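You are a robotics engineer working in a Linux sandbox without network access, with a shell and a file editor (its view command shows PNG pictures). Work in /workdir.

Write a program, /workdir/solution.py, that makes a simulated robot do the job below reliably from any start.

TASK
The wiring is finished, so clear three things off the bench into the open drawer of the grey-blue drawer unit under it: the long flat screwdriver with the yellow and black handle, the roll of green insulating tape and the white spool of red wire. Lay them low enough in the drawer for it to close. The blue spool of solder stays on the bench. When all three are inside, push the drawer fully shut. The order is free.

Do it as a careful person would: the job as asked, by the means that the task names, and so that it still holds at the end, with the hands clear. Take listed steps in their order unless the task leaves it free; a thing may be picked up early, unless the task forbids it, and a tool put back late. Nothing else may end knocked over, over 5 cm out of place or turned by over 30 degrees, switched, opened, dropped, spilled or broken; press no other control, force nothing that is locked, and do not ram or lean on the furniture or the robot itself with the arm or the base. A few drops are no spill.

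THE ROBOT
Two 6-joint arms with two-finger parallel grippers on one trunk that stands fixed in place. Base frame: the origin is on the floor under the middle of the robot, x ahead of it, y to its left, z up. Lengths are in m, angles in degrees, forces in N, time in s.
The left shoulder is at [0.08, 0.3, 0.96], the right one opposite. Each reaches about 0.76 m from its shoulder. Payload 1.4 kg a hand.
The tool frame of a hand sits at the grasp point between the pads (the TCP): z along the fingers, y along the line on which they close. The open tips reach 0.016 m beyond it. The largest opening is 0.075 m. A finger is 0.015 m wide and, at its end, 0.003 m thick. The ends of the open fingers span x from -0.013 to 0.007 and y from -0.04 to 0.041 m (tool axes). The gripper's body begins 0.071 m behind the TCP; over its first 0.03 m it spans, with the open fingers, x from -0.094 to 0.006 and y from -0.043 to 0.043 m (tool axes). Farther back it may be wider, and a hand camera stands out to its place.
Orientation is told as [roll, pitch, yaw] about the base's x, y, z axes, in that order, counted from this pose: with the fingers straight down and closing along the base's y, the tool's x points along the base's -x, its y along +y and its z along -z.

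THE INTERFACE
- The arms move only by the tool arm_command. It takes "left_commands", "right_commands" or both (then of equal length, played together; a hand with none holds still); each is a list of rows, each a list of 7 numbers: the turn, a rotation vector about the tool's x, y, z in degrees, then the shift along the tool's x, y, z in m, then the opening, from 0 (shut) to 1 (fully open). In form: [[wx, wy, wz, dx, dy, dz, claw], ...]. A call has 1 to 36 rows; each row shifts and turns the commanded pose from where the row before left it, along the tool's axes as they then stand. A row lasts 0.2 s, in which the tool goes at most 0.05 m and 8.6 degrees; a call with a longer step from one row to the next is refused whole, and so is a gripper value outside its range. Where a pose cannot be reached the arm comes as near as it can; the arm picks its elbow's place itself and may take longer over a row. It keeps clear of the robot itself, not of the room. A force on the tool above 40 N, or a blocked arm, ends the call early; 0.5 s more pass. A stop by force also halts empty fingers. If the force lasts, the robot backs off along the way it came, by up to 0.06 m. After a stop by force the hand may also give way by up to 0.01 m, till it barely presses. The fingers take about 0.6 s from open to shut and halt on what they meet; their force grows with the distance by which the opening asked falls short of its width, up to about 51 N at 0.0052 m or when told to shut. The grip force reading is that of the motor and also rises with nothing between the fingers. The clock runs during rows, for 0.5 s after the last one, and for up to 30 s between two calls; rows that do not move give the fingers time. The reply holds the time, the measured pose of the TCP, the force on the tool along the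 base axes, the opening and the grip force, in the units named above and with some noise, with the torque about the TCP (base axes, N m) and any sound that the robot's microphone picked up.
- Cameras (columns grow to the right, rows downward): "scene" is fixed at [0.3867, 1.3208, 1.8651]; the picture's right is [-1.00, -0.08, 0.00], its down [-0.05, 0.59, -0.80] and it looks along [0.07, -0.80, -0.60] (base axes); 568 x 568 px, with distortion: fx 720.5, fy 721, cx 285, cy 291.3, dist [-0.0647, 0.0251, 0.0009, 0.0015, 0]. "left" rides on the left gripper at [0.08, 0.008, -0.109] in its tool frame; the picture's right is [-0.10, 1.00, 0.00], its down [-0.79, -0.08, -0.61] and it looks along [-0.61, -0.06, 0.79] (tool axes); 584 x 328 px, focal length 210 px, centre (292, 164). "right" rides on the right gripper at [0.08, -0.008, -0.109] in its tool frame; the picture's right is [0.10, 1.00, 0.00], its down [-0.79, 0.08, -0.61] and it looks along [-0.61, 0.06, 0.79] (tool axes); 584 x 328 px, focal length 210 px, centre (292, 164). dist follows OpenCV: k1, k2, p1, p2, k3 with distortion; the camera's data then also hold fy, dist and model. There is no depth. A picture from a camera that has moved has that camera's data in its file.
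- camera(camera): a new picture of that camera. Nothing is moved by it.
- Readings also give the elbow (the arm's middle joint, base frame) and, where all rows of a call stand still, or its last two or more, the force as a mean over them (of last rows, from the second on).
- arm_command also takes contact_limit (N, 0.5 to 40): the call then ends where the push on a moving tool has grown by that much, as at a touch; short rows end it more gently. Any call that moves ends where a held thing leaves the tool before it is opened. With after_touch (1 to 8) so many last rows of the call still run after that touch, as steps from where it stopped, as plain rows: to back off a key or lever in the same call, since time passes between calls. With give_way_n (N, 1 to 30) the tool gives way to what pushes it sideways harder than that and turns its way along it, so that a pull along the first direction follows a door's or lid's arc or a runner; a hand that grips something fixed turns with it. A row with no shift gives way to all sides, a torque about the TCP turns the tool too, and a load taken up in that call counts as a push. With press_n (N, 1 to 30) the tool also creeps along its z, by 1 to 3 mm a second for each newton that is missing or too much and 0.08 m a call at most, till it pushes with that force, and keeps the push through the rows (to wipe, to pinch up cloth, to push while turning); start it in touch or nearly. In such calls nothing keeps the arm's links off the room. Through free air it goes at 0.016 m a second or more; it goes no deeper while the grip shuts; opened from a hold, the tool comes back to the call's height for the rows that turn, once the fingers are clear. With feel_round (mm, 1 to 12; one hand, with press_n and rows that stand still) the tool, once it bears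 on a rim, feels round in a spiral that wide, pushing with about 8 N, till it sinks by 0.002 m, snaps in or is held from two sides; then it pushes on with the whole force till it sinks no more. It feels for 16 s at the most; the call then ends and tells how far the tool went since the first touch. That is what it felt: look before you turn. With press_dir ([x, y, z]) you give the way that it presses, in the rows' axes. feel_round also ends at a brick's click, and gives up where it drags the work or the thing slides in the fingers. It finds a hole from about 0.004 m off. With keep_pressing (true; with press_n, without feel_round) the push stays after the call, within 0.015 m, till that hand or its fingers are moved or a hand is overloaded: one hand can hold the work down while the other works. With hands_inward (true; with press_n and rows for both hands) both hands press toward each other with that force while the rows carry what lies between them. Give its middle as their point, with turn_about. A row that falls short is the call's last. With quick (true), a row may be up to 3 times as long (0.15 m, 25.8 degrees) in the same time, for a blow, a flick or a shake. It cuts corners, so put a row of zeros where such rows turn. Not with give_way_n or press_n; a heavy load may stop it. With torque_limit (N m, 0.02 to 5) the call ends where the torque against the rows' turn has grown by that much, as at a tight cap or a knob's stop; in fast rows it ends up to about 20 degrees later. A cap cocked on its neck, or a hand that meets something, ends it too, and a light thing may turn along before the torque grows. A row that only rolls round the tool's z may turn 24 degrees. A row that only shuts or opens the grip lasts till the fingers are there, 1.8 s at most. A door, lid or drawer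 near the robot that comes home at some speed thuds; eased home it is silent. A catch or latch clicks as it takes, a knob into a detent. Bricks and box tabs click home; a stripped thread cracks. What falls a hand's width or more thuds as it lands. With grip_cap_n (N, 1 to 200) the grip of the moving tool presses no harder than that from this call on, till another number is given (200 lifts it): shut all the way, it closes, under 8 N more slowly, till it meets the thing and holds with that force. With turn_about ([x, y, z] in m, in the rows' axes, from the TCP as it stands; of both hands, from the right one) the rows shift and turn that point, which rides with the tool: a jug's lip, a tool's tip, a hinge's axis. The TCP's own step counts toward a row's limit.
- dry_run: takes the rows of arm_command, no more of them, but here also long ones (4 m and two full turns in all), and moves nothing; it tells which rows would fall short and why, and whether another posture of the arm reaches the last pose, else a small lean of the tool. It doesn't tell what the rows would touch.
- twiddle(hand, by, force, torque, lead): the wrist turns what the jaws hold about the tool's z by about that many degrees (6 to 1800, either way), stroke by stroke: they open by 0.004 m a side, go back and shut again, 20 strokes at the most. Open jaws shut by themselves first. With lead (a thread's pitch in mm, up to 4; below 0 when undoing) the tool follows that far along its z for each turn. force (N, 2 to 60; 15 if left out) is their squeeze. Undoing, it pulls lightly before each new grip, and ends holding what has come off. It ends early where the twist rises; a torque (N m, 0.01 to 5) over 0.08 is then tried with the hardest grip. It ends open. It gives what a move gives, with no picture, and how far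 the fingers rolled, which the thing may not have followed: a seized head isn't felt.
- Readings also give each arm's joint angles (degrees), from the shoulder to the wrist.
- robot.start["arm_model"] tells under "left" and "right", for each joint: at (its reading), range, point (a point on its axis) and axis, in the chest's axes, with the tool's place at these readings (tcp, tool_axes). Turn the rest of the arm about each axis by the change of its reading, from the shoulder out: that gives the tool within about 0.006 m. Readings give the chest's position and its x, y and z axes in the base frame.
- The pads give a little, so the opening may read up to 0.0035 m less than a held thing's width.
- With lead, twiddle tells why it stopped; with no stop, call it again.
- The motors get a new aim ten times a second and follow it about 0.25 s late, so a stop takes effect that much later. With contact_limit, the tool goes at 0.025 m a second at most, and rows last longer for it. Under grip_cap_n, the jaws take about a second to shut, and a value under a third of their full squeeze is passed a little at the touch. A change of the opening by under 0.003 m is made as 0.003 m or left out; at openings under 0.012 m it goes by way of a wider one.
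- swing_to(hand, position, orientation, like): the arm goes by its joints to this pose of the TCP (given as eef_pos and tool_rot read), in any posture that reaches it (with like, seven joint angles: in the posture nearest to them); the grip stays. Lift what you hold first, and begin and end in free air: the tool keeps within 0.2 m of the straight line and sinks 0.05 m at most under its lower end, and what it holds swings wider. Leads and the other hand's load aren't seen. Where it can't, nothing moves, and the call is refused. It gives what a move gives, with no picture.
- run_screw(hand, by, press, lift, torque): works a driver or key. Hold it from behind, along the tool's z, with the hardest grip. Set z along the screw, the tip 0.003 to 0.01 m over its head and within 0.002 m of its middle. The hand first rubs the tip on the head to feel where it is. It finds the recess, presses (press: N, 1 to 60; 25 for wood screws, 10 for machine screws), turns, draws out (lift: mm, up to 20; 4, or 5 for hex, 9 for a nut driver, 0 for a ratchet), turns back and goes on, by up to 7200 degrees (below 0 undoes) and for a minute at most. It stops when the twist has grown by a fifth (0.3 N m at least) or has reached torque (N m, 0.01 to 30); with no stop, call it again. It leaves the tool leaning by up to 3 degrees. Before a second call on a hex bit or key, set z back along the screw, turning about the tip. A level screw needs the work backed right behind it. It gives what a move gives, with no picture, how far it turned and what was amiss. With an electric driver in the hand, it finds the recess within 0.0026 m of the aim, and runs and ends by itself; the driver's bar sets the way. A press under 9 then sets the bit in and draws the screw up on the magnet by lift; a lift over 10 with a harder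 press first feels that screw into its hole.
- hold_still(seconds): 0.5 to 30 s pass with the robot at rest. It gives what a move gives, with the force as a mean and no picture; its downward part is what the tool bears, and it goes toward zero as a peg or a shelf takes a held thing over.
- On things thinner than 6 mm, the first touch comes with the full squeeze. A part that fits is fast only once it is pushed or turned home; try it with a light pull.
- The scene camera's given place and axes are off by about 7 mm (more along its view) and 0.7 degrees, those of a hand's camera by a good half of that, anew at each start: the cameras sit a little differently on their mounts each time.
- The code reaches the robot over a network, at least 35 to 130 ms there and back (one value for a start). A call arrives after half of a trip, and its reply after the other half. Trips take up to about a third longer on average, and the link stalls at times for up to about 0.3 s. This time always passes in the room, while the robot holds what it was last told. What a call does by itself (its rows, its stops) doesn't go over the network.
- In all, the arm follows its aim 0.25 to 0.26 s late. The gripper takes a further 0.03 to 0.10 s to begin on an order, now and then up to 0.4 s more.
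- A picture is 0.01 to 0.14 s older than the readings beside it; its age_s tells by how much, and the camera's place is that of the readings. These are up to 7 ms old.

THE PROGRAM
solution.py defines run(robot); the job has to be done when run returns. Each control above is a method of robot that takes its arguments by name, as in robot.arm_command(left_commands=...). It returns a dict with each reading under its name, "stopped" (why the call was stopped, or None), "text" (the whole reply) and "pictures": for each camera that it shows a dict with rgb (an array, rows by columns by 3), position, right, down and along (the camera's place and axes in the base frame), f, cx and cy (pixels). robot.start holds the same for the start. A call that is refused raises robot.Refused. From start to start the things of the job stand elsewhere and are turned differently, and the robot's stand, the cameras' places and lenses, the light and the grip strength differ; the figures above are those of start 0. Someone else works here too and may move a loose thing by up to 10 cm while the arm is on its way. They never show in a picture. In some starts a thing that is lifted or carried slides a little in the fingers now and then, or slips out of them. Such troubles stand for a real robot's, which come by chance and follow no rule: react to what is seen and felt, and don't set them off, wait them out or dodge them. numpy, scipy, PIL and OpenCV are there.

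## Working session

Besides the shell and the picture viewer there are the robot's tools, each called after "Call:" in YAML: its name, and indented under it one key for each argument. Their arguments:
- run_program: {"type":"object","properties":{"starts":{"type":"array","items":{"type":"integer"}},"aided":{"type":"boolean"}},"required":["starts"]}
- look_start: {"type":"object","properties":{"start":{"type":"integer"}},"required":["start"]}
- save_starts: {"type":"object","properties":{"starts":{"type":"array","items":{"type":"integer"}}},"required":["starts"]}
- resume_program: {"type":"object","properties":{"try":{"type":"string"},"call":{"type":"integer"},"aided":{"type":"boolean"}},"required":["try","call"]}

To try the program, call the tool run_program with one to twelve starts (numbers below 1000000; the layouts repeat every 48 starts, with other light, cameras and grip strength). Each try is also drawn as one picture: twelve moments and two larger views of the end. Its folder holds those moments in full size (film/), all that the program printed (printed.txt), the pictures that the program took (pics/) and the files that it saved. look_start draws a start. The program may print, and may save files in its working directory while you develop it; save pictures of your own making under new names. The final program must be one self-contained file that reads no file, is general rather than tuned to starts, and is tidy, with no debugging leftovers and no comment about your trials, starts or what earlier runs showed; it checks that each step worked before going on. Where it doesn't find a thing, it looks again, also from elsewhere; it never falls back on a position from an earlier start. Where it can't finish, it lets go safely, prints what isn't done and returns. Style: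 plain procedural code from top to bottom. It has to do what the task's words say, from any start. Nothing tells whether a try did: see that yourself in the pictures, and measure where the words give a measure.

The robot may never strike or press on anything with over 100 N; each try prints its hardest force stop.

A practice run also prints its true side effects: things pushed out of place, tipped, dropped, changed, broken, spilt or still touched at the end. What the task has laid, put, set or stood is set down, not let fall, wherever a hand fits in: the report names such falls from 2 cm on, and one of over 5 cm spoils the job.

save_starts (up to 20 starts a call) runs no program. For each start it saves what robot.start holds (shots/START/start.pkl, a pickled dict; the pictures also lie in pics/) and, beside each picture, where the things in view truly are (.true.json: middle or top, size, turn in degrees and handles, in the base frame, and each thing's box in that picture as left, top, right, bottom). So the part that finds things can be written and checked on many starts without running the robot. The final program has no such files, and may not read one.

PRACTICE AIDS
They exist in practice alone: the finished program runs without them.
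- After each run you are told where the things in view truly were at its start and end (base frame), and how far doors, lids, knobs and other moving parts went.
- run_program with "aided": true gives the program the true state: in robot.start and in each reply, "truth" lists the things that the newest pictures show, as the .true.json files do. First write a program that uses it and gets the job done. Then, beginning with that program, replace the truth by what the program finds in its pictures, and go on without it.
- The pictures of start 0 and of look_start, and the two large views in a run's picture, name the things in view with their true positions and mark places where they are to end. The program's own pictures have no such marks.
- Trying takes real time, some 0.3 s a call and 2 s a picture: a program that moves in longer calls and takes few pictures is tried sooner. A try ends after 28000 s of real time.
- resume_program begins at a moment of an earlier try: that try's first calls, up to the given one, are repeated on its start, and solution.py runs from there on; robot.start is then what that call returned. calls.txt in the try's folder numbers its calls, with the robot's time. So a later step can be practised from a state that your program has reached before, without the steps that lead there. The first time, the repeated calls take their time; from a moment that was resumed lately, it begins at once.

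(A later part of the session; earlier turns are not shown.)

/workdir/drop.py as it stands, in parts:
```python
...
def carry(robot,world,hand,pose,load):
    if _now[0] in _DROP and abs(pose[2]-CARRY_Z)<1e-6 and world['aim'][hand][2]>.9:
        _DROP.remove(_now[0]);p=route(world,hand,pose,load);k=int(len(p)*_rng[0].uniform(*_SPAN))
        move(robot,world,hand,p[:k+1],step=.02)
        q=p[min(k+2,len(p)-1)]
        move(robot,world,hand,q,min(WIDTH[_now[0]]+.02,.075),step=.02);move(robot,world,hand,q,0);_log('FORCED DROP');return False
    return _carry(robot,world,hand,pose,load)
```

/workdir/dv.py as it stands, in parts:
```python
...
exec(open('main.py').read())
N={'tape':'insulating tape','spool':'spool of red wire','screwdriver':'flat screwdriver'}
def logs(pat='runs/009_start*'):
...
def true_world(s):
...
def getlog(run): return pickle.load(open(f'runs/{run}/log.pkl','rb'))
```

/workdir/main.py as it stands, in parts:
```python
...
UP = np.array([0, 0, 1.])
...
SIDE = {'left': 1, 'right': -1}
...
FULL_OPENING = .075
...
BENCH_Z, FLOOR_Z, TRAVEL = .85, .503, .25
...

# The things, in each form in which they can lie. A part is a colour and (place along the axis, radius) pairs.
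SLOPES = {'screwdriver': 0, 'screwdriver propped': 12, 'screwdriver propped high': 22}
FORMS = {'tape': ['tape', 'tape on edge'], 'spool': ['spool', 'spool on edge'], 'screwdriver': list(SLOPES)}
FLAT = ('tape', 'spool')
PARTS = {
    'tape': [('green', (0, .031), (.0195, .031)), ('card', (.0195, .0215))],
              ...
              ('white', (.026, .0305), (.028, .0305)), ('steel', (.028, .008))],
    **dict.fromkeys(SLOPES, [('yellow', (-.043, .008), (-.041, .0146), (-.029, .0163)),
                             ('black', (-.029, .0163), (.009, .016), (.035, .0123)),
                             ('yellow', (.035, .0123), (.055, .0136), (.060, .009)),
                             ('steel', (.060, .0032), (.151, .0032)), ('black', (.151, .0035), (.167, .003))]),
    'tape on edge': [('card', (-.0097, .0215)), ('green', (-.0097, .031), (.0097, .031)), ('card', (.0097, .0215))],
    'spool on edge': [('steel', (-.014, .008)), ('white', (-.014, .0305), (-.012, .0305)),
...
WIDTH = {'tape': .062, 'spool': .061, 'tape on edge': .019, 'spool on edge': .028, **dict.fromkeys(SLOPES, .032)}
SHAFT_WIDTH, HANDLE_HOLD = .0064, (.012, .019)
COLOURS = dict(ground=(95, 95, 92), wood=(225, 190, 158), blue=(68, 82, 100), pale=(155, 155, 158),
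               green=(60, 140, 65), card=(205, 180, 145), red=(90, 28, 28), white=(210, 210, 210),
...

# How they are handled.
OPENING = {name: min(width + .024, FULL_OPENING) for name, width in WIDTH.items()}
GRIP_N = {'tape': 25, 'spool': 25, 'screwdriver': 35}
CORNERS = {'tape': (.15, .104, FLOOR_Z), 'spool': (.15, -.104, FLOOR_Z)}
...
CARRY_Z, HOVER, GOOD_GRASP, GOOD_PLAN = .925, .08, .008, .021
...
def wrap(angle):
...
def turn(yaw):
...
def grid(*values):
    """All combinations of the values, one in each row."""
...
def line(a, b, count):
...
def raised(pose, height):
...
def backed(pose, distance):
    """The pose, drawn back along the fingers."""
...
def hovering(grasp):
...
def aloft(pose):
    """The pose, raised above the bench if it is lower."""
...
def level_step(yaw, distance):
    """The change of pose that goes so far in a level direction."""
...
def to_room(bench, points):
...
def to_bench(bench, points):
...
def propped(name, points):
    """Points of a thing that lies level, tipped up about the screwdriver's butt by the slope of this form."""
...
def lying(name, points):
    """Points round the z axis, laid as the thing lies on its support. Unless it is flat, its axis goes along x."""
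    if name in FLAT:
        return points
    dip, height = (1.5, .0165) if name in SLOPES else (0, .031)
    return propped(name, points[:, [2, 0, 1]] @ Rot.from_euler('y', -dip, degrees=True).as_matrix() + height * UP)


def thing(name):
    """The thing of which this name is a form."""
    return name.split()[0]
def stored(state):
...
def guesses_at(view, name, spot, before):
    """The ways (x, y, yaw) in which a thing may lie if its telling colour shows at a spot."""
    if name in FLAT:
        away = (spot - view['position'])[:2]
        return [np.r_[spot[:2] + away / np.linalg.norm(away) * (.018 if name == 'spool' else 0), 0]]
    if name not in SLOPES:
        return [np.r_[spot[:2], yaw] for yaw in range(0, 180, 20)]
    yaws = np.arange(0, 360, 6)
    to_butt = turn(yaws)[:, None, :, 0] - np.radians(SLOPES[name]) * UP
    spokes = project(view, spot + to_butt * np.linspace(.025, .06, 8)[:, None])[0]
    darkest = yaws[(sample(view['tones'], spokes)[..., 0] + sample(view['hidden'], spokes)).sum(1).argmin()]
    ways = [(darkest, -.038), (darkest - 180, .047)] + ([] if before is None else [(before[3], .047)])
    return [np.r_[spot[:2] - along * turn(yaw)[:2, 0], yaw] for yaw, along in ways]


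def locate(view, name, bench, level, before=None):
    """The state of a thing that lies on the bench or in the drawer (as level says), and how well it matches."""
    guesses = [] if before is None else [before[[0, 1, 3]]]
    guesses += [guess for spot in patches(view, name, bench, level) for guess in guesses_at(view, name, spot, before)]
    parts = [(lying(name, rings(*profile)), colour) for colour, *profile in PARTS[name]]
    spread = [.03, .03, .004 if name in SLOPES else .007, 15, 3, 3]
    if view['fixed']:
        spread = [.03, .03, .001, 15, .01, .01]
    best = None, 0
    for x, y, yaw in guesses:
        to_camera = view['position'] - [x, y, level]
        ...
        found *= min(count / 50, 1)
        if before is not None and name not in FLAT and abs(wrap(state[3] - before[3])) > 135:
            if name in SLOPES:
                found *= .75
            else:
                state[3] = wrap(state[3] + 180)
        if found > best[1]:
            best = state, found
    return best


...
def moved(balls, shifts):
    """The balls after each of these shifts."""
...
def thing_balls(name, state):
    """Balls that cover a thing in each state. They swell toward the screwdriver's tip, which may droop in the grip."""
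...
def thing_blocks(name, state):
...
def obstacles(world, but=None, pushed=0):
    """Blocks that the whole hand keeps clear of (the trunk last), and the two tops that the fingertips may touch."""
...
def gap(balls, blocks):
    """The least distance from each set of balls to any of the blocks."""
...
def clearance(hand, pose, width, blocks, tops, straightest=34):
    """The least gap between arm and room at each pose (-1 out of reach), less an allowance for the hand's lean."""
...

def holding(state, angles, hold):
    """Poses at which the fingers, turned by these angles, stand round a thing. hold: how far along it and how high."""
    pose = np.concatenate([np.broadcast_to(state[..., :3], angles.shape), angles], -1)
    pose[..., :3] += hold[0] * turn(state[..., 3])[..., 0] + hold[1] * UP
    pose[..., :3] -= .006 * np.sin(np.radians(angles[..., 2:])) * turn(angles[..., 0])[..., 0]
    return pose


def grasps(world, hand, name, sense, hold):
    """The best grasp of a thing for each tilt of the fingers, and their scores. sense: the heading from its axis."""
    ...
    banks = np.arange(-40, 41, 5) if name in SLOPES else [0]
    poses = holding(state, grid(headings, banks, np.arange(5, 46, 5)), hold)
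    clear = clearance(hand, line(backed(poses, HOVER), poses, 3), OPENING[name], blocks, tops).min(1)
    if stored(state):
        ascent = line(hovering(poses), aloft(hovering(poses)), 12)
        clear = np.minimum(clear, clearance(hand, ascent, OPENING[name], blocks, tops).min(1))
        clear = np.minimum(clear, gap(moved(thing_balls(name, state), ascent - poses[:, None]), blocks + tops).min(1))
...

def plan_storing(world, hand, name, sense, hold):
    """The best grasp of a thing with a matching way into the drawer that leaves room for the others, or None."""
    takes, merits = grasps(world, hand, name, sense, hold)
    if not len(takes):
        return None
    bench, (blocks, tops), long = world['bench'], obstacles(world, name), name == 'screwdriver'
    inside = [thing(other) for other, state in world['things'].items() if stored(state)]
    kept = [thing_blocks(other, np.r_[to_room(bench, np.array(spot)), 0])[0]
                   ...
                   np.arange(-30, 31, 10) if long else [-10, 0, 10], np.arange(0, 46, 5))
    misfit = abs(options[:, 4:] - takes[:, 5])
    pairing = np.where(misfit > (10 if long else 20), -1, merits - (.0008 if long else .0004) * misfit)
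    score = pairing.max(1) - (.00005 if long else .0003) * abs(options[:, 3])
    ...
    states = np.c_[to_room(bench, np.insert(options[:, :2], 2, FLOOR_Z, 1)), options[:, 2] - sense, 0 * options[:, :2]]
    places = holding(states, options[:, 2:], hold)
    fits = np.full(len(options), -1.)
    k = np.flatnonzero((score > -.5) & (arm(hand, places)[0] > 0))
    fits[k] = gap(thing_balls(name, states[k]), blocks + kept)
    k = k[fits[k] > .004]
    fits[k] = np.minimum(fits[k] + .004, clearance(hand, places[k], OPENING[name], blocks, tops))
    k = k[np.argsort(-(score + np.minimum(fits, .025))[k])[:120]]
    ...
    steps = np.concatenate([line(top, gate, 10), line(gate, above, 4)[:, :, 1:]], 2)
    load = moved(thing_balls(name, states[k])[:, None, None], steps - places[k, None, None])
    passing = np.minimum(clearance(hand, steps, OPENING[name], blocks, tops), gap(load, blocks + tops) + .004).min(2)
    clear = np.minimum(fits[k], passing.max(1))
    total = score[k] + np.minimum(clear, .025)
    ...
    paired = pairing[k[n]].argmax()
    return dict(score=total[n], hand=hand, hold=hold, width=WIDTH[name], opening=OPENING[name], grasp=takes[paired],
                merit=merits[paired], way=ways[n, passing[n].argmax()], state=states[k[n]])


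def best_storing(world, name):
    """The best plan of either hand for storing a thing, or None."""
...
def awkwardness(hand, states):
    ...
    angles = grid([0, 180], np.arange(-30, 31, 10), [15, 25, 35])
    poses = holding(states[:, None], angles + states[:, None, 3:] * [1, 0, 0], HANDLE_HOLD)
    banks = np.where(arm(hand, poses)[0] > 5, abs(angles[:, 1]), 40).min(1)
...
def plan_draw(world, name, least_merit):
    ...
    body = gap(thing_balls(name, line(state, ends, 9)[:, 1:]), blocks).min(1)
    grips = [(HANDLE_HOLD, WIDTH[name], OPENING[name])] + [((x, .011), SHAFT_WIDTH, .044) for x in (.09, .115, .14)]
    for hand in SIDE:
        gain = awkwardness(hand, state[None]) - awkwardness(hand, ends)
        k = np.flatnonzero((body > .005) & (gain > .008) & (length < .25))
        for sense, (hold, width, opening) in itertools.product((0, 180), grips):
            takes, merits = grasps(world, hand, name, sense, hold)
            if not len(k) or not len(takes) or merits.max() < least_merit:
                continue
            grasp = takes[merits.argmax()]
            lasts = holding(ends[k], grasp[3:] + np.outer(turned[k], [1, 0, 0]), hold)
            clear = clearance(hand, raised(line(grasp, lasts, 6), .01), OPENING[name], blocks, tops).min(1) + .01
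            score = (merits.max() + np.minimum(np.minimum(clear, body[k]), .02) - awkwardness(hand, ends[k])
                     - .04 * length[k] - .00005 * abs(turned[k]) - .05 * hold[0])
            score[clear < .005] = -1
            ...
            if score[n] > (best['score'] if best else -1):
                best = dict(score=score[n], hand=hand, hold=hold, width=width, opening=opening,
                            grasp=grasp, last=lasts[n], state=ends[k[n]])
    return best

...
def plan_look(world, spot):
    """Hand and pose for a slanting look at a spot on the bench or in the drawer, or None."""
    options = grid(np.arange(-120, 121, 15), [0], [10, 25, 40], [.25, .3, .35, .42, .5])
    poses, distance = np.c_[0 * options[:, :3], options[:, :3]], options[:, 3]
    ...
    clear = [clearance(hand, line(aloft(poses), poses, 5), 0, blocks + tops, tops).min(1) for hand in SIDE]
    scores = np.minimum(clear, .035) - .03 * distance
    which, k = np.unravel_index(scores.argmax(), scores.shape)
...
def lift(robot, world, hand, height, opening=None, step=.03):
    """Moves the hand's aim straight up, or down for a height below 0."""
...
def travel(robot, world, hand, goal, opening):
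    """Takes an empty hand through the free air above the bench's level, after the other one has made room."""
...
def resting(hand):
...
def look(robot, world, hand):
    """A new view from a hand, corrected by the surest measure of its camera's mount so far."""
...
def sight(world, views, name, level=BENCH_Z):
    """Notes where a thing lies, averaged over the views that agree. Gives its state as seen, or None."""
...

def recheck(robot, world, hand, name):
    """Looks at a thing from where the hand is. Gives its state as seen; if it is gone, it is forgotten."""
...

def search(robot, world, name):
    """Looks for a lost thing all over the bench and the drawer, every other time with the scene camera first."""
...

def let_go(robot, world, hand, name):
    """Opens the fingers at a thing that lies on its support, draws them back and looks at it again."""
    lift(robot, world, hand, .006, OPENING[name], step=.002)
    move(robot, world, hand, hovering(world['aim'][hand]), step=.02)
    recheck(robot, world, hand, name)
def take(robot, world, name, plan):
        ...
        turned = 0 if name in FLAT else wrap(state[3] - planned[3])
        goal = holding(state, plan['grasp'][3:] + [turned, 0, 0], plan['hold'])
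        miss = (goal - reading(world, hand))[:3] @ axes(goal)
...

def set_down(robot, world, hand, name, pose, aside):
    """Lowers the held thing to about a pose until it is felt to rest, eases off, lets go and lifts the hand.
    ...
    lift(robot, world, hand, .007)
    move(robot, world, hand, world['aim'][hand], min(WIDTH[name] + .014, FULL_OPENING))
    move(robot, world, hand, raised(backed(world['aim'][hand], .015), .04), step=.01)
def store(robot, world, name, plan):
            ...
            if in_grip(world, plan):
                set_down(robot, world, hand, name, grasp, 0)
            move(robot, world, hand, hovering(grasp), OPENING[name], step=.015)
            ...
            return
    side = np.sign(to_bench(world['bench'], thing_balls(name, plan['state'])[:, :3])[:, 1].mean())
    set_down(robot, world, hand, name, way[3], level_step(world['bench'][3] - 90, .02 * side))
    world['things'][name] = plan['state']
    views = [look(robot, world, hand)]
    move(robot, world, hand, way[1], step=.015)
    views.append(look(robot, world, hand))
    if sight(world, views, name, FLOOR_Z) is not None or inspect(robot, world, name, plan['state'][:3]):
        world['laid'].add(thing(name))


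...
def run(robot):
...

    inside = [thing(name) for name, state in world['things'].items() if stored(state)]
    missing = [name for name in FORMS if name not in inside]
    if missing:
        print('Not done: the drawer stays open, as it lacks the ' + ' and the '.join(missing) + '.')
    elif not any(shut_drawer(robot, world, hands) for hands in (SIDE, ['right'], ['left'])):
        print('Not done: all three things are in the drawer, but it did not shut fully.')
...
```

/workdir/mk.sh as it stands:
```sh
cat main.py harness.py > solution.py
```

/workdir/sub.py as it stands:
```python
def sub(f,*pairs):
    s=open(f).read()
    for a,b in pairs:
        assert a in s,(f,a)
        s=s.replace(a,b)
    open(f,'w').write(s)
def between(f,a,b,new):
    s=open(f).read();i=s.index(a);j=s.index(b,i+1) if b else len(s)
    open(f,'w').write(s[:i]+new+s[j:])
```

```bash
cd /workdir && for s in 021_start149 021_start151 021_start157 021_start161 021_start163 021_start165 021_start167 021_start168 027_start287; do echo == $s $(tail -1 runs/$s/trace.txt | cut -c1-50); grep -B8 -A1 "lay_again screwdriver" runs/$s/trace.txt | grep -E "see |best_st" | tail -2 | cut -c1-150; done; cat > t52.py <<'E'
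exec(open('dv.py').read())
np.set_printoptions(suppress=True,precision=3,linewidth=150)
for r in '021_start149 021_start151 021_start157 021_start161 021_start163 021_start165 021_start167 021_start168 027_start287'.split():
    L=getlog(r);s=int(r.split('start')[1]);b=true_world(s)['bench'];out=[]
    for t,c,x in L:
        for tr in x['truth']:
            if tr['name']=='flat screwdriver' and tr['centre'][2]<.7:
                h=to_bench(b,np.array(tr['handles'][0]));o=(round(h[0],3),round(h[1],3),round(h[2]-.503,3),round(wrap(tr['yaw']-b[3])))
                if not out or np.abs(np.subtract(o,out[-1]))[:2].max()>.004: out.append(o)
    print(r,[tuple(map(float,o)) for o in out[:3]])
E
python t52.py
```

```text
== 021_start149 bench [0.267 -0.073 0.000 0 0 0] mount {left:([0.0
    see screwdriver ([0.381 -0.128 0.496 77 0 1],0.863) err [-7, -14, -7] 4 tilt65
  best_storing screwdriver -> {score:0.019 clear:0.014 hand:right hold:(0.012,0.019) width:0.032 opening:0.056 grasp:[0.384 -0.116 0.522 77 5 5] way:<
== 021_start151 bench [0.279 -0.071 0.000 -0 0 0] mount {left:([-0
    see screwdriver ([0.376 -0.035 0.504 290 -2 -1],0.878) err [-6, -3, 1] 1 tilt173
  best_storing screwdriver -> None (0.1s)
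== 021_start157 bench [0.259 -0.004 0.000 -1 0 0] mount {left:([-0
    see screwdriver ([0.517 0.038 0.494 -127 -9 -7],0.910) err [9, -6, -9] 4
  best_storing screwdriver -> None (0.1s)
== 021_start161 bench [0.227 -0.074 0.000 -1 0 0] mount {left:([-0
    see screwdriver ([0.372 0.024 0.505 -99 -1 0],0.582) err [3, -18, 2] 2
  best_storing screwdriver -> {score:0.035 clear:0.017 hand:left hold:(0.012,0.019) width:0.032 opening:0.056 grasp:[0.370 0.014 0.522 -99 5 20] way:<
== 021_start163 bench [0.280 -0.031 0.000 -0 0 0] mount {left:([0.
    see screwdriver ([0.380 -0.094 0.508 54 3 -3],0.727) err [0, -18, 5] 2 tilt171
  best_storing screwdriver -> None (0.1s)
== 021_start165 bench [0.323 -0.071 0.000 -1 0 0] mount {left:([-0
    see screwdriver ([0.426 -0.051 0.503 -78 0 0],0.860) err [2, -16, 0] 1 tilt137
  best_storing screwdriver -> None (0.1s)
== 021_start167 bench [0.277 -0.118 0.000 0 0 0] mount {left:([0.0
    see screwdriver ([0.380 -0.116 0.500 -66 -1 1],0.497) err [3, -5, -3] -9 tilt160
  best_storing screwdriver -> None (0.1s)
== 021_start168 bench [0.273 -0.077 0.000 0 0 0] mount {left:([-0.
    see screwdriver ([0.385 -0.100 0.502 64 0 0],0.901) err [-6, 2, -1] 4 tilt173
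  best_storing screwdriver -> {score:0.023 clear:0.017 hand:right hold:(0.012,0.019) width:0.032 opening:0.056 grasp:[0.390 -0.090 0.522 64 5 10] way:
== 027_start287 bench [0.270 0.033 0.000 -0 0 0] mount {left:([-0.
    see screwdriver ([0.384 -0.043 0.497 54 -2 1],0.623) err [-1, 3, -6] 8 tilt101
  best_storing screwdriver -> None (0.1s)
021_start149 [(0.113, -0.044, 0.017, 73.0), (0.12, -0.027, 0.016, 48.0)]
021_start151 [(0.107, 0.038, 0.014, -71.0)]
021_start157 [(0.233, 0.064, 0.014, -131.0)]
021_start161 [(0.144, 0.112, 0.014, -101.0), (0.214, 0.045, 0.014, -84.0)]
021_start163 [(0.105, -0.056, 0.016, 52.0)]
021_start165 [(0.099, 0.035, 0.016, -79.0)]
021_start167 [(0.102, 0.009, 0.015, -57.0)]
021_start168 [(0.116, -0.032, 0.014, 60.0), (0.136, 0.006, 0.014, -48.0)]
027_start287 [(0.11, -0.076, 0.016, 46.0)]
```

```bash
cd /workdir && cat >> fallen.py <<'E'
REAL=[(151,.107,.038,-71),(157,.233,.064,-131),(163,.105,-.056,52),(165,.099,.035,-79),(167,.102,.009,-57),(287,.11,-.076,46),(543,.177,-.047,157)]
def real_world(i,inside=FLAT):
    s,X,Y,a=REAL[i];w=true_world(s);w.update(aim={h:resting(h) for h in SIDE},laid=set(inside),impasses=0,pulls=Counter(),misses=Counter(),retakes=Counter(),layout=s);b=w['bench']
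    for n in inside: w['things'][n]=np.r_[to_room(b,np.array(CORNERS[n])),0,0,0]
    name='screwdriver propped high' if s==543 else 'screwdriver';del w['things']['screwdriver']
    w['things'][name]=np.r_[to_room(b,np.array([X,Y,FLOOR_Z])),a+b[3],0,0];w['desc']=str(REAL[i]);return w,name
E
cat > t53.py <<'E'
exec(open('fallen.py').read())
def anygrasp(w,name,hold,opening):
    state,(blocks,tops)=w['things'][name],obstacles(w,name);best=(-1,)
    hold=propped(name,np.array([hold[0],0,hold[1]]))[::2]
    for hand in SIDE:
        poses=holding(state,grid([wrap(state[3]),wrap(state[3]+180)],np.arange(-40,41,5),np.arange(-10,46,5)),hold)
        c1=clearance(hand,line(backed(poses,HOVER),poses,3),opening,blocks,tops).min(1)
        c2=clearance(hand,line(hovering(poses),aloft(hovering(poses)),12),opening,blocks,tops).min(1)
        c3=gap(moved(thing_balls(name, state), line(hovering(poses),aloft(hovering(poses)),12) - poses[:, None]), blocks + tops).min(1)
        k=np.minimum(c1,c2).argmax();best=max(best,(round(1000*min(c1[k],c2[k])),round(c1[k]*1000),round(c2[k]*1000),round(float(c3[k])*1000),hand[0],*poses[k,3:].round().astype(int).tolist()))
    return best
for i in range(len(REAL)):
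    w,name=real_world(i);print(w['desc'])
    for h,o in [((-.015,.019),.044),(HANDLE_HOLD,.056),(HANDLE_HOLD,.044),((.045,.017),.04),((.09,.011),.026),((.115,.011),.026),((.14,.011),.026)]: print('   ',h,o,anygrasp(w,name,h,o))
E
OMP_NUM_THREADS=1 python t53.py
```

```text
(151, 0.107, 0.038, -71)
    (-0.015, 0.019) 0.044 (0, 0, 4, 48, 'l', -71, -15, 20)
    (0.012, 0.019) 0.056 (1, 1, 5, 44, 'l', -71, -15, 25)
    (0.012, 0.019) 0.044 (4, 4, 11, 48, 'l', -71, -10, 15)
    (0.045, 0.017) 0.04 (13, 13, 20, 45, 'r', -71, 0, 5)
    (0.09, 0.011) 0.026 (13, 13, 23, 44, 'r', 109, -5, 15)
    (0.115, 0.011) 0.026 (-1, -1, 54, 36, 'r', 109, -10, -5)
    (0.14, 0.011) 0.026 (-1,)
(157, 0.233, 0.064, -131)
    (-0.015, 0.019) 0.044 (7, 7, 14, 16, 'l', -131, 30, -10)
    (0.012, 0.019) 0.056 (8, 9, 8, 7, 'l', -131, 20, -10)
    (0.012, 0.019) 0.044 (11, 11, 21, 12, 'l', -131, 25, -10)
    (0.045, 0.017) 0.04 (15, 15, 15, 3, 'l', -131, 25, 0)
    (0.09, 0.011) 0.026 (11, 11, 34, 8, 'l', 49, -25, 5)
    (0.115, 0.011) 0.026 (16, 16, 30, -2, 'l', 49, -20, 0)
    (0.14, 0.011) 0.026 (13, 13, 35, -7, 'r', 49, -15, 0)
(163, 0.105, -0.056, 52)
    (-0.015, 0.019) 0.044 (-1,)
    (0.012, 0.019) 0.056 (2, 2, 21, 19, 'l', 52, -10, -10)
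    (0.012, 0.019) 0.044 (6, 6, 32, 22, 'r', 52, -5, 0)
    (0.045, 0.017) 0.04 (21, 21, 28, 26, 'l', 52, -5, 5)
    (0.09, 0.011) 0.026 (13, 13, 29, 30, 'r', 52, -10, 10)
    (0.115, 0.011) 0.026 (11, 11, 11, 28, 'l', -128, 15, 5)
    (0.14, 0.011) 0.026 (7, 7, 19, 30, 'l', -128, 10, -10)
(165, 0.099, 0.035, -79)
    (-0.015, 0.019) 0.044 (-1,)
    (0.012, 0.019) 0.056 (-1,)
    (0.012, 0.019) 0.044 (-1,)
    (0.045, 0.017) 0.04 (3, 4, 3, 47, 'r', 101, 5, 25)
    (0.09, 0.011) 0.026 (8, 9, 8, 49, 'r', 101, 5, 10)
    (0.115, 0.011) 0.026 (-1,)
    (0.14, 0.011) 0.026 (-1,)
(167, 0.102, 0.009, -57)
    (-0.015, 0.019) 0.044 (-1,)
    (0.012, 0.019) 0.056 (-1,)
    (0.012, 0.019) 0.044 (3, 3, 4, 30, 'r', -57, 5, -10)
    (0.045, 0.017) 0.04 (14, 14, 20, 35, 'r', -57, 0, 10)
    (0.09, 0.011) 0.026 (-1,)
    (0.115, 0.011) 0.026 (-1,)
    (0.14, 0.011) 0.026 (-1,)
(287, 0.11, -0.076, 46)
    (-0.015, 0.019) 0.044 (-1,)
    (0.012, 0.019) 0.056 (-1,)
    (0.012, 0.019) 0.044 (-1,)
    (0.045, 0.017) 0.04 (7, 7, 38, 22, 'r', 46, -25, 10)
    (0.09, 0.011) 0.026 (10, 10, 29, 21, 'l', 46, -30, 0)
    (0.115, 0.011) 0.026 (8, 8, 18, 21, 'l', -134, 30, 5)
    (0.14, 0.011) 0.026 (11, 11, 16, 21, 'l', -134, 30, 0)
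(543, 0.177, -0.047, 157)
    (-0.015, 0.019) 0.044 (0, 0, 1, 48, 'r', 112, -20, -10)
    (0.012, 0.019) 0.056 (0, 0, 40, 61, 'l', -68, 10, 25)
    (0.012, 0.019) 0.044 (3, 3, 42, 61, 'l', -68, 10, 25)
    (0.045, 0.017) 0.04 (19, 19, 53, 58, 'l', -68, 15, 20)
    (0.09, 0.011) 0.026 (22, 22, 48, 46, 'l', -68, -35, 30)
    (0.115, 0.011) 0.026 (9, 9, 55, 48, 'l', -68, -30, 30)
    (0.14, 0.011) 0.026 (-1,)
```

```bash
cd /workdir && cat > e11.py <<'E'
from sub import *
sub('main.py',
("SHAFT_WIDTH, HANDLE_HOLD = .0064, (.012, .019)\n",""),
("""# How they are handled.
OPENING = {name: min(width + .024, FULL_OPENING) for name, width in WIDTH.items()}
""","""# How they are handled. A grip's hold tells how far along the thing it is taken, and how high.
OPENING = {name: min(width + .024, FULL_OPENING) for name, width in WIDTH.items()}
BY_HANDLE = dict(hold=(.012, .019), width=.032, opening=.056)
BY_COLLAR = dict(hold=(.042, .018), width=.026, opening=.044)
BY_SHAFT = [dict(hold=(along, .011), width=.0064, opening=.044) for along in (.09, .115, .14)]
"""),
('''def holding(state, angles, hold):
    """Poses at which the fingers, turned by these angles, stand round a thing. hold: how far along it and how high."""
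    pose = np.concatenate([np.broadcast_to(state[..., :3], angles.shape), angles], -1)
    pose[..., :3] += hold[0] * turn(state[..., 3])[..., 0] + hold[1] * UP
''','''def holding(name, state, angles, grip):
    """Poses at which the fingers, turned by these angles, stand round a thing."""
    pose = np.concatenate([np.broadcast_to(state[..., :3], angles.shape), angles], -1)
    pose[..., :3] += turn(state[..., 3]) @ propped(name, np.insert(grip['hold'], 1, 0))
'''),
("def grasps(world, hand, name, sense, hold):","def grasps(world, hand, name, sense, grip):"),
("""    poses = holding(state, grid(headings, banks, np.arange(5, 46, 5)), hold)
    clear = clearance(hand, line(backed(poses, HOVER), poses, 3), OPENING[name], blocks, tops).min(1)
""","""    poses = holding(name, state, grid(headings, banks, np.arange(-10 if stored(state) else 5, 46, 5)), grip)
    clear = clearance(hand, line(backed(poses, HOVER), poses, 3), grip['opening'], blocks, tops).min(1)
"""),
("clearance(hand, ascent, OPENING[name], blocks, tops)","clearance(hand, ascent, grip['opening'], blocks, tops)"),
("def plan_storing(world, hand, name, sense, hold):","def plan_storing(world, hand, name, sense, grip):"),
("""    takes, merits = grasps(world, hand, name, sense, hold)
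    if not len(takes):
        return None
    bench, (blocks, tops), long = world['bench'], obstacles(world, name), name == 'screwdriver'
""","""    takes, merits = grasps(world, hand, name, sense, grip)
    if not len(takes):
        return None
    bench, (blocks, tops), long = world['bench'], obstacles(world, name), name in SLOPES
    form = thing(name) if long else name
"""),
("    misfit = abs(options[:, 4:] - takes[:, 5])\n","    misfit = abs(options[:, 4:] - takes[:, 5] + SLOPES.get(name, 0) * np.cos(np.radians(sense)))\n"),
("    places = holding(states, options[:, 2:], hold)\n","    places = holding(form, states, options[:, 2:], grip)\n"),
("gap(thing_balls(name, states[k]), blocks + kept)","gap(thing_balls(form, states[k]), blocks + kept)"),
("clearance(hand, places[k], OPENING[name], blocks, tops))","clearance(hand, places[k], grip['opening'], blocks, tops))"),
("""    load = moved(thing_balls(name, states[k])[:, None, None], steps - places[k, None, None])
    passing = np.minimum(clearance(hand, steps, OPENING[name], blocks, tops), gap(load, blocks + tops) + .004).min(2)
""","""    load = moved(thing_balls(form, states[k])[:, None, None], steps - places[k, None, None])
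    passing = np.minimum(clearance(hand, steps, grip['opening'], blocks, tops), gap(load, blocks + tops) + .004).min(2)
"""),
("""    return dict(score=total[n], hand=hand, hold=hold, width=WIDTH[name], opening=OPENING[name], grasp=takes[paired],
                merit=merits[paired], way=ways[n, passing[n].argmax()], state=states[k[n]])
""","""    return dict(grip, score=total[n], hand=hand, grasp=takes[paired], merit=merits[paired],
                way=ways[n, passing[n].argmax()], form=form, state=states[k[n]])
"""),
("""    if name in FLAT:
        senses, holds = [0], [(0, .019)]
    elif name == 'screwdriver':
        senses, holds = [0, 180], [HANDLE_HOLD]
    else:
        senses, holds = [90, -90], [(0, .05), (0, .062)]
    plans = [plan_storing(world, hand, name, *grip) for hand, *grip in itertools.product(SIDE, senses, holds)]
""","""    if name in SLOPES:
        senses, grips = [0, 180], [BY_HANDLE, BY_COLLAR] if stored(world['things'][name]) else [BY_HANDLE]
    else:
        senses, heights = ([0], [.019]) if name in FLAT else ([90, -90], [.05, .062])
        grips = [dict(hold=(0, height), width=WIDTH[name], opening=OPENING[name]) for height in heights]
    plans = [plan_storing(world, hand, name, *way) for hand, *way in itertools.product(SIDE, senses, grips)]
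"""),
("holding(states[:, None], angles + states[:, None, 3:] * [1, 0, 0], HANDLE_HOLD)","holding('screwdriver', states[:, None], angles + states[:, None, 3:] * [1, 0, 0], BY_HANDLE)"),
("    grips = [(HANDLE_HOLD, WIDTH[name], OPENING[name])] + [((x, .011), SHAFT_WIDTH, .044) for x in (.09, .115, .14)]\n",""),
("""        for sense, (hold, width, opening) in itertools.product((0, 180), grips):
            takes, merits = grasps(world, hand, name, sense, hold)
""","""        for sense, grip in itertools.product((0, 180), [BY_HANDLE] + BY_SHAFT):
            takes, merits = grasps(world, hand, name, sense, grip)
"""),
("holding(ends[k], grasp[3:] + np.outer(turned[k], [1, 0, 0]), hold)","holding(name, ends[k], grasp[3:] + np.outer(turned[k], [1, 0, 0]), grip)"),
("raised(line(grasp, lasts, 6), .01), OPENING[name], blocks, tops)","raised(line(grasp, lasts, 6), .01), grip['opening'], blocks, tops)"),
("- .05 * hold[0])","- .05 * grip['hold'][0])"),
("""                best = dict(score=score[n], hand=hand, hold=hold, width=width, opening=opening,
                            grasp=grasp, last=lasts[n], state=ends[k[n]])
""","""                best = dict(grip, score=score[n], hand=hand, grasp=grasp, last=lasts[n], state=ends[k[n]])
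"""),
("goal = holding(state, plan['grasp'][3:] + [turned, 0, 0], plan['hold'])","goal = holding(name, state, plan['grasp'][3:] + [turned, 0, 0], plan)"),
)
E
python e11.py && cat > t54.py <<'E'
exec(open('fallen.py').read())
np.set_printoptions(suppress=True,precision=3,linewidth=150)
for i in range(len(REAL)):
  for inside in (FLAT,['spool'],[]):
    w,name=real_world(i,inside);p=best_storing(w,name)
    print(w['desc'],inside,None if p is None else (p['hand'],p['hold'],round(p['score'],3),round(p['merit'],3),p['grasp'][3:],p['way'][3][3:],to_bench(w['bench'],p['state'][:3])[:2]))
E
OMP_NUM_THREADS=1 python t54.py
```

```text
(151, 0.107, 0.038, -71) ('tape', 'spool') ('right', (0.042, 0.018), np.float64(0.027), np.float64(0.01), array([109.,   0.,  20.]), array([120., -10.,  20.]), array([0.15, 0.02]))
(151, 0.107, 0.038, -71) ['spool'] ('right', (0.042, 0.018), np.float64(0.027), np.float64(0.01), array([109.,   0.,  20.]), array([120., -10.,  20.]), array([0.15, 0.02]))
(151, 0.107, 0.038, -71) [] ('right', (0.042, 0.018), np.float64(0.029), np.float64(0.01), array([109.,   0.,  20.]), array([130., -10.,  20.]), array([0.135, 0.   ]))
(157, 0.233, 0.064, -131) ('tape', 'spool') ('left', (0.042, 0.018), np.float64(0.002), np.float64(-0.007), array([-131.,   20.,   -5.]), array([ 50., -20.,   5.]), array([ 0.12, -0.04]))
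(157, 0.233, 0.064, -131) ['spool'] ('left', (0.042, 0.018), np.float64(0.006), np.float64(-0.007), array([-131.,   20.,   -5.]), array([-130.,   20.,    0.]), array([0.225, 0.1  ]))
(157, 0.233, 0.064, -131) [] ('left', (0.042, 0.018), np.float64(0.006), np.float64(-0.007), array([-131.,   20.,   -5.]), array([-130.,   20.,    0.]), array([0.225, 0.1  ]))
(163, 0.105, -0.056, 52) ('tape', 'spool') ('right', (0.042, 0.018), np.float64(0.035), np.float64(0.02), array([52.,  0., 10.]), array([-50.,  10.,  10.]), array([0.12, 0.04]))
(163, 0.105, -0.056, 52) ['spool'] ('right', (0.042, 0.018), np.float64(0.036), np.float64(0.018), array([52., -5.,  5.]), array([ 50., -20.,   5.]), array([ 0.12, -0.04]))
(163, 0.105, -0.056, 52) [] ('right', (0.042, 0.018), np.float64(0.036), np.float64(0.018), array([52., -5.,  5.]), array([-50.,  20.,   5.]), array([0.12, 0.04]))
(165, 0.099, 0.035, -79) ('tape', 'spool') None
(165, 0.099, 0.035, -79) ['spool'] None
(165, 0.099, 0.035, -79) [] None
(167, 0.102, 0.009, -57) ('tape', 'spool') ('right', (0.042, 0.018), np.float64(0.033), np.float64(0.017), array([-57.,   0.,  10.]), array([-50.,  10.,  10.]), array([0.12, 0.04]))
(167, 0.102, 0.009, -57) ['spool'] ('right', (0.042, 0.018), np.float64(0.033), np.float64(0.017), array([-57.,   0.,  10.]), array([-50.,  10.,  10.]), array([0.12, 0.04]))
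(167, 0.102, 0.009, -57) [] ('right', (0.042, 0.018), np.float64(0.033), np.float64(0.017), array([-57.,   0.,  10.]), array([-50.,  10.,  10.]), array([0.12, 0.04]))
(287, 0.11, -0.076, 46) ('tape', 'spool') ('left', (0.042, 0.018), np.float64(0.018), np.float64(0.001), array([ 46., -15.,   5.]), array([ 50., -20.,   5.]), array([ 0.12, -0.04]))
(287, 0.11, -0.076, 46) ['spool'] ('left', (0.042, 0.018), np.float64(0.019), np.float64(0.001), array([ 46., -15.,   5.]), array([ 50., -20.,   5.]), array([ 0.12, -0.04]))
(287, 0.11, -0.076, 46) [] ('right', (0.042, 0.018), np.float64(0.034), np.float64(0.018), array([ 46., -10.,  10.]), array([-50.,  10.,  10.]), array([0.12, 0.04]))
(543, 0.177, -0.047, 157) ('tape', 'spool') ('left', (0.042, 0.018), np.float64(0.019), np.float64(0.014), array([-68.,  15.,  10.]), array([ 50., -30.,  25.]), array([0.195, 0.04 ]))
(543, 0.177, -0.047, 157) ['spool'] ('left', (0.042, 0.018), np.float64(0.024), np.float64(0.019), array([-68.,  10.,  15.]), array([ 10., -20.,  35.]), array([0.225, 0.12 ]))
(543, 0.177, -0.047, 157) [] ('left', (0.042, 0.018), np.float64(0.029), np.float64(0.02), array([-68.,   0.,  20.]), array([-130.,   30.,   40.]), array([ 0.21, -0.1 ]))
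```

```bash
cd /workdir && cmp solution.py main_v3.py && echo "solution == v3" && diff main_v3.py main.py | grep -c '^[<>]' && grep -n "HANDLE_HOLD\|SHAFT_WIDTH\|OPENING\[" main.py && awk 'length>120' main.py
```

```text
solution == v3
115
626:        grips = [dict(hold=(0, height), width=WIDTH[name], opening=OPENING[name]) for height in heights]
944:    lift(robot, world, hand, .006, OPENING[name], step=.002)
1047:            move(robot, world, hand, hovering(grasp), OPENING[name], step=.015)
```

```bash
cd /workdir && cat > e12.py <<'E'
from sub import *
import re
sub('main.py',
("SLOPES = {'screwdriver': 0, 'screwdriver propped': 12, 'screwdriver propped high': 22}\n",
 "PROPPED = {'screwdriver propped': 12, 'screwdriver propped high': 22}\nFLAT, LONG = ['tape', 'spool'], ['screwdriver', *PROPPED]\n"),
("'screwdriver': list(SLOPES)}\nFLAT = ('tape', 'spool')\n","'screwdriver': LONG}\n"),
("""    **dict.fromkeys(SLOPES, [('yellow', (-.043, .008), (-.041, .0146), (-.029, .0163)),
                             ('black', (-.029, .0163), (.009, .016), (.035, .0123)),
                             ('yellow', (.035, .0123), (.055, .0136), (.060, .009)),
                             ('steel', (.060, .0032), (.151, .0032)), ('black', (.151, .0035), (.167, .003))]),
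""","""    **dict.fromkeys(LONG, [('yellow', (-.043, .008), (-.041, .0146), (-.029, .0163)),
                           ('black', (-.029, .0163), (.009, .016), (.035, .0123)),
                           ('yellow', (.035, .0123), (.055, .0136), (.060, .009)),
                           ('steel', (.060, .0032), (.151, .0032)), ('black', (.151, .0035), (.167, .003))]),
"""),
("SLOPES.get(name, 0)","PROPPED.get(name, 0)"),("SLOPES[name]","PROPPED.get(name, 0)"),("SLOPES","LONG"),
("# The things, in each form in which they can lie. A part is a colour and (place along the axis, radius) pairs.\n",
 "# The things, in each form in which they can lie. A screwdriver that has fallen may be propped on the drawer's rim, at\n"
 "# about these slopes. A part is a colour and (place along the axis, radius) pairs.\n"),
("[10, 25, 40], [.25, .3, .35, .42, .5])","[10, 25, 40], [.3, .35, .42, .5])"),
("scores = np.minimum(clear, .035) - .03 * distance","scores = np.minimum(clear, .035) - .03 * distance - .0002 * abs(poses[:, 5] - 25)"),
)
between('main.py','def recheck(','def search(','''def likeliest_form(world, view, name, level):
    """The form of a thing that matches a view best. What is noted of the thing passes to that form."""
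    before = world['things'].pop(name, None)
    forms = [form for form in FORMS[thing(name)] if level == FLOOR_Z or form not in PROPPED]
    form = max(forms, key=lambda form: locate(view, form, world['bench'], level, before)[1] + .04 * (form == name))
    if before is not None:
        world['things'][form] = before
    return form


def recheck(robot, world, hand, name):
    """Looks at a thing from where the hand is. Gives its state as seen, or None if it is gone or in another form."""
    view, level = look(robot, world, hand), world['things'][name][2]
    form = likeliest_form(world, view, name, level) if level == FLOOR_Z else name
    state = sight(world, [view], form, level)
    if state is None:
        del world['things'][form]
    return state if form == name else None


def inspect(robot, world, name, spot):
    """Goes to look for a thing round a spot. Gives the form in which it is seen; if none, it is forgotten."""
    plan = plan_look(world, spot)
    if plan:
        travel(robot, world, *plan, 0)
        view = look(robot, world, plan[0])
        name = likeliest_form(world, view, name, spot[2])
        if sight(world, [view], name, spot[2]) is not None:
            return name
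    world['things'].pop(name, None)
    return None


''')
sub('main.py',
('''def let_go(robot, world, hand, name):
    """Opens the fingers at a thing that lies on its support, draws them back and looks at it again."""
    lift(robot, world, hand, .006, OPENING[name], step=.002)
''','''def let_go(robot, world, name, plan):
    """Opens the fingers at a thing that lies on its support, draws them back and looks at it again."""
    hand = plan['hand']
    lift(robot, world, hand, .006, plan['opening'], step=.002)
'''),
("let_go(robot, world, hand, name)","let_go(robot, world, name, plan)"),
("hovering(grasp), OPENING[name], step=.015)","hovering(grasp), plan['opening'], step=.015)"),
("def set_down(robot, world, hand, name, pose, aside):","def set_down(robot, world, hand, width, pose, aside):"),
("min(WIDTH[name] + .014, FULL_OPENING))","min(width + .014, FULL_OPENING))"),
("set_down(robot, world, hand, name, grasp, 0)","set_down(robot, world, hand, plan['width'], grasp, 0)"),
("""    side = np.sign(to_bench(world['bench'], thing_balls(name, plan['state'])[:, :3])[:, 1].mean())
    set_down(robot, world, hand, name, way[3], level_step(world['bench'][3] - 90, .02 * side))
    world['things'][name] = plan['state']
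""","""    form = plan['form']
    side = np.sign(to_bench(world['bench'], thing_balls(form, plan['state'])[:, :3])[:, 1].mean())
    set_down(robot, world, hand, plan['width'], way[3], level_step(world['bench'][3] - 90, .02 * side))
    world['things'][form] = plan['state']
"""),
("""    if sight(world, views, name, FLOOR_Z) is not None or inspect(robot, world, name, plan['state'][:3]):
        world['laid'].add(thing(name))
""","""    if sight(world, views, form, FLOOR_Z) is None:
        form = inspect(robot, world, form, plan['state'][:3])
    if form and form not in PROPPED:
        world['laid'].add(thing(name))
"""),
("""    inside = [thing(name) for name, state in world['things'].items() if stored(state)]
    missing = [name for name in FORMS if name not in inside]
    if missing:
        print('Not done: the drawer stays open, as it lacks the ' + ' and the '.join(missing) + '.')
""","""    inside = [thing(name) for name, state in world['things'].items() if stored(state) and name not in PROPPED]
    missing = [name for name in FORMS if name not in inside]
    if missing:
        print('Not done: the drawer stays open. Not lying low in it: the ' + ' and the '.join(missing) + '.')
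"""),
("OPENING = {name: min(width + .024, FULL_OPENING) for name, width in WIDTH.items()}\n",""),
("""        grips = [dict(hold=(0, height), width=WIDTH[name], opening=OPENING[name]) for height in heights]
""","""        opening = min(WIDTH[name] + .024, FULL_OPENING)
        grips = [dict(hold=(0, height), width=WIDTH[name], opening=opening) for height in heights]
"""),
(", **dict.fromkeys(LONG, .032)}","}"),
)
E
python e12.py && grep -n "WIDTH\[" main.py; awk 'length>120' main.py; python -m pyflakes main.py 2>/dev/null
cat >> fallen.py <<'E'
def natural_world(rng):
    s=int(rng.integers(48))
    w=true_world(s);w.update(aim={h:resting(h) for h in SIDE},laid=set(),impasses=0,pulls=Counter(),misses=Counter(),retakes=Counter(),layout=s);b=w['bench']
    for n in FLAT:
        if rng.random()<.6: w['things'][n]=np.r_[to_room(b,np.array(CORNERS[n])+[*rng.normal(0,.006,2),0]),0,0,0];w['laid'].add(n)
    while True:
        X,a=.087+abs(rng.normal(0,.05)),rng.choice([-1,1])*rng.normal(80,35);Y=-.05*np.sin(np.radians(a))+rng.normal(0,.04)
        u=turn(a)[:2,0];P=np.array([X,Y])+np.outer(np.linspace(-.035,.167,60),u)
        ins=(P[:,0]>.07)&(abs(P[:,1])<.1655);H=P[:30]
        if not((H[:,0]>.084)&(abs(H[:,1])<.15)).all(): continue
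        st=np.r_[to_room(b,np.array([X,Y,FLOOR_Z])),a+b[3],0,0];name='screwdriver'
        if not ins.all():
            if rng.random()<.7: continue
            d=np.linalg.norm(P-P[0],axis=1);front=(P[:,0]<.057)
            sl=np.degrees(np.arctan(max(.031/d[~ins][0],.057/d[front][0] if front.any() else 0)))
            if sl>28: continue
            name='screwdriver propped' if sl<17 else 'screwdriver propped high'
        others=[p for n in FLAT for p in thing_blocks(n,w['things'][n])]
        if gap(thing_balls(name,st)[:5],others)<0 or (name=='screwdriver' and gap(thing_balls(name,st)*[1,1,1,.2],others)<0): continue
        del w['things']['screwdriver'];w['things'][name]=st;w['desc']=f"L{s} {name} X{X:.3f} Y{Y:.2f} a{a:.0f} in:{sorted(w['laid'])}"
        return w,name
E
cat > t55.py <<'E'
exec(open('fallen.py').read())
rng=np.random.default_rng(1);C=Counter()
def ok(w,name,g): return any(plan_storing(w,h,name,s,g) for h in SIDE for s in (0,180))
for i in range(150):
    w,name=natural_world(rng)
    r='handle' if ok(w,name,BY_HANDLE) else 'collar' if ok(w,name,BY_COLLAR) else 'shaft' if ok(w,name,dict(hold=(.08,.011),width=.0064,opening=.028)) else 'butt' if ok(w,name,dict(hold=(-.02,.019),width=.032,opening=.048)) else 'none'
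    C[name,r]+=1
    if r=='none': print(w['desc'])
print(sorted(C.items()))
E
OMP_NUM_THREADS=1 timeout 550 python t55.py
```

```text
478:        balls = np.insert(lying(name, rings((0, .031 - WIDTH[name] / 2)))[::6], 3, WIDTH[name] / 2, axis=1)
494:    return [block(state, ((-WIDTH[name] / 2, -.031, 0), (WIDTH[name] / 2, .031, .062)))]
626:        opening = min(WIDTH[name] + .024, FULL_OPENING)
627:        grips = [dict(hold=(0, height), width=WIDTH[name], opening=opening) for height in heights]
L30 screwdriver X0.096 Y-0.04 a87 in:['spool', 'tape']
L37 screwdriver X0.097 Y0.08 a-88 in:['tape']
L28 screwdriver X0.169 Y0.00 a38 in:[]
L44 screwdriver X0.108 Y-0.04 a95 in:['spool', 'tape']
L10 screwdriver X0.126 Y-0.01 a26 in:['tape']
L29 screwdriver X0.091 Y0.04 a-96 in:['spool']
L22 screwdriver X0.130 Y0.01 a18 in:['spool']
L22 screwdriver X0.131 Y0.02 a21 in:['tape']
L6 screwdriver X0.147 Y0.01 a39 in:['spool']
L2 screwdriver X0.097 Y-0.06 a91 in:['spool', 'tape']
L46 screwdriver X0.097 Y-0.09 a95 in:['spool']
L39 screwdriver X0.157 Y-0.06 a10 in:['tape']
L45 screwdriver X0.129 Y-0.03 a-16 in:['tape']
L39 screwdriver X0.088 Y0.03 a-90 in:['tape']
L41 screwdriver X0.145 Y0.02 a-27 in:['spool', 'tape']
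L46 screwdriver X0.126 Y-0.03 a31 in:[]
L45 screwdriver X0.123 Y0.05 a-16 in:['tape']
L3 screwdriver X0.173 Y-0.04 a37 in:['spool', 'tape']
L38 screwdriver X0.154 Y0.02 a-22 in:['spool']
L1 screwdriver X0.162 Y0.03 a-25 in:['spool', 'tape']
L47 screwdriver X0.132 Y-0.00 a31 in:[]
L16 screwdriver X0.174 Y-0.01 a34 in:['tape']
L43 screwdriver X0.104 Y-0.03 a101 in:['spool', 'tape']
L7 screwdriver X0.204 Y0.04 a-12 in:['spool', 'tape']
L30 screwdriver X0.142 Y0.01 a-35 in:['spool', 'tape']
L17 screwdriver X0.210 Y-0.05 a41 in:['spool', 'tape']
L25 screwdriver X0.160 Y-0.04 a32 in:[]
L27 screwdriver X0.095 Y0.05 a-94 in:['spool']
L20 screwdriver X0.089 Y-0.04 a85 in:['spool', 'tape']
L29 screwdriver X0.118 Y0.05 a-26 in:['spool', 'tape']
L4 screwdriver X0.135 Y0.01 a31 in:['spool', 'tape']
L29 screwdriver X0.127 Y0.02 a-28 in:['spool', 'tape']
L32 screwdriver X0.170 Y0.05 a-32 in:['spool', 'tape']
L44 screwdriver X0.179 Y0.02 a-27 in:['tape']
L44 screwdriver X0.100 Y-0.05 a100 in:['spool']
L11 screwdriver X0.181 Y-0.01 a27 in:['spool']
L44 screwdriver X0.124 Y0.00 a-12 in:['spool', 'tape']
L9 screwdriver X0.121 Y-0.01 a-27 in:['spool', 'tape']
L13 screwdriver X0.140 Y0.02 a-14 in:['spool', 'tape']
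L11 screwdriver X0.097 Y0.01 a-98 in:['spool', 'tape']
L4 screwdriver X0.225 Y-0.00 a50 in:['spool', 'tape']
L44 screwdriver propped X0.105 Y-0.01 a108 in:['tape']
L27 screwdriver X0.160 Y-0.00 a-41 in:['spool']
L18 screwdriver X0.153 Y0.05 a0 in:['spool', 'tape']
[(('screwdriver', 'butt'), 3), (('screwdriver', 'collar'), 9), (('screwdriver', 'handle'), 71), (('screwdriver', 'none'), 43), (('screwdriver', 'shaft'), 11), (('screwdriver propped', 'butt'), 1), (('screwdriver propped', 'collar'), 1), (('screwdriver propped', 'handle'), 8), (('screwdriver propped', 'none'), 1), (('screwdriver propped high', 'handle'), 2)]
```

```bash
cd /workdir && sed -i 's/min(WIDTH\[_now\[0\]\]+.02,.075)/min(WIDTH.get(_now[0],.032)+.02,.075)/' drop.py && sh mk.sh && python -c "import ast;ast.parse(open('solution.py').read())" && echo ok
```

```text
ok
```

Call:
resume_program:
  try: "034_start543"
  call: 59
  aided: true

```text
start 543: the program ran to its end; ended at 243 s after 77 calls; force stops 0; side effects: flat screwdriver was dropped, not set down; flat screwdriver was let fall 34 cm into its place; picture: runs/036_start543/film.png
truly, at the start (base frame, m): flat screwdriver middle [0.521, -0.118, 0.865], turned -92.0 degrees; second drawer inside top [0.479, -0.013, 0.503], turned -135.0 degrees; insulating tape middle [0.717, 0.055, 0.859], turned -25.0 degrees; spool of red wire middle [0.502, -0.317, 0.864], turned 106.0 degrees; second drawer middle [0.439, 0.027, 0.511], slid to 0.25 (shut 0.0, open 0.395); hot glue gun middle [0.661, -0.397, 0.865], turned 126.0 degrees; glue gun trigger middle [0.653, -0.394, 0.865], turned to -0.0 degrees (shut 0.0, open 24.0); spool of solder middle [0.721, -0.24, 0.864], turned -135.0 degrees; glue gun cord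 middle [0.7, -0.509, 0.857]; top drawer middle [0.616, -0.149, 0.616], slid to 0.0 (shut 0.0, open 0.395); brass tip cleaner middle [0.753, -0.131, 0.859], turned -135.0 degrees; tip cleaner tray middle [0.753, -0.131, 0.854], turned -135.0 degrees; fume fan switch middle [0.685, -0.593, 0.864], turned to -12.0 degrees (shut -12.0, open 12.0); used carbon filter middle [0.733, -0.578, 0.954]; test amplifier middle [0.838, -0.343, 0.873], turned -135.0 degrees
truly, at the end (base frame, m): flat screwdriver middle [0.357, 0.074, 0.548], turned 112.0 degrees; second drawer inside top [0.479, -0.013, 0.503], turned -135.0 degrees; insulating tape middle [0.453, 0.135, 0.512], turned 48.0 degrees; spool of red wire middle [0.319, 0.003, 0.517], turned -165.0 degrees; second drawer middle [0.439, 0.027, 0.511], slid to 0.25 (shut 0.0, open 0.395)
truly, parts that move: second drawer slides from 0 (shut) to 395 (open) mm: 250 at the start, 250 to 250.1 on the way, 250 at the end; glue gun trigger turns from 0 (shut) to 24 (open) degrees: -0 at the start, -0 to -0 on the way, -0 at the end; top drawer slides from 0 (shut) to 395 (open) mm: 0 at the start, 0 to 0 on the way, 0 at the end; fume fan switch turns from -12 (shut) to 12 (open) degrees: -12 at the start, -12 to -12 on the way, -12 at the end; third drawer slides from 0 (shut) to 395 (open) mm: 0 at the start, 0 to 0 on the way, 0 at the end; amplifier gain knob turns from 0 (shut) to 270 (open) degrees: 0 at the start, 0 to 0 on the way, 0 at the end; bottom drawer slides from 0 (shut) to 395 (open) mm: 0 at the start, 0 to 0 on the way, 0 at the end
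Not done: the drawer stays open. Not lying low in it: the screwdriver.
```

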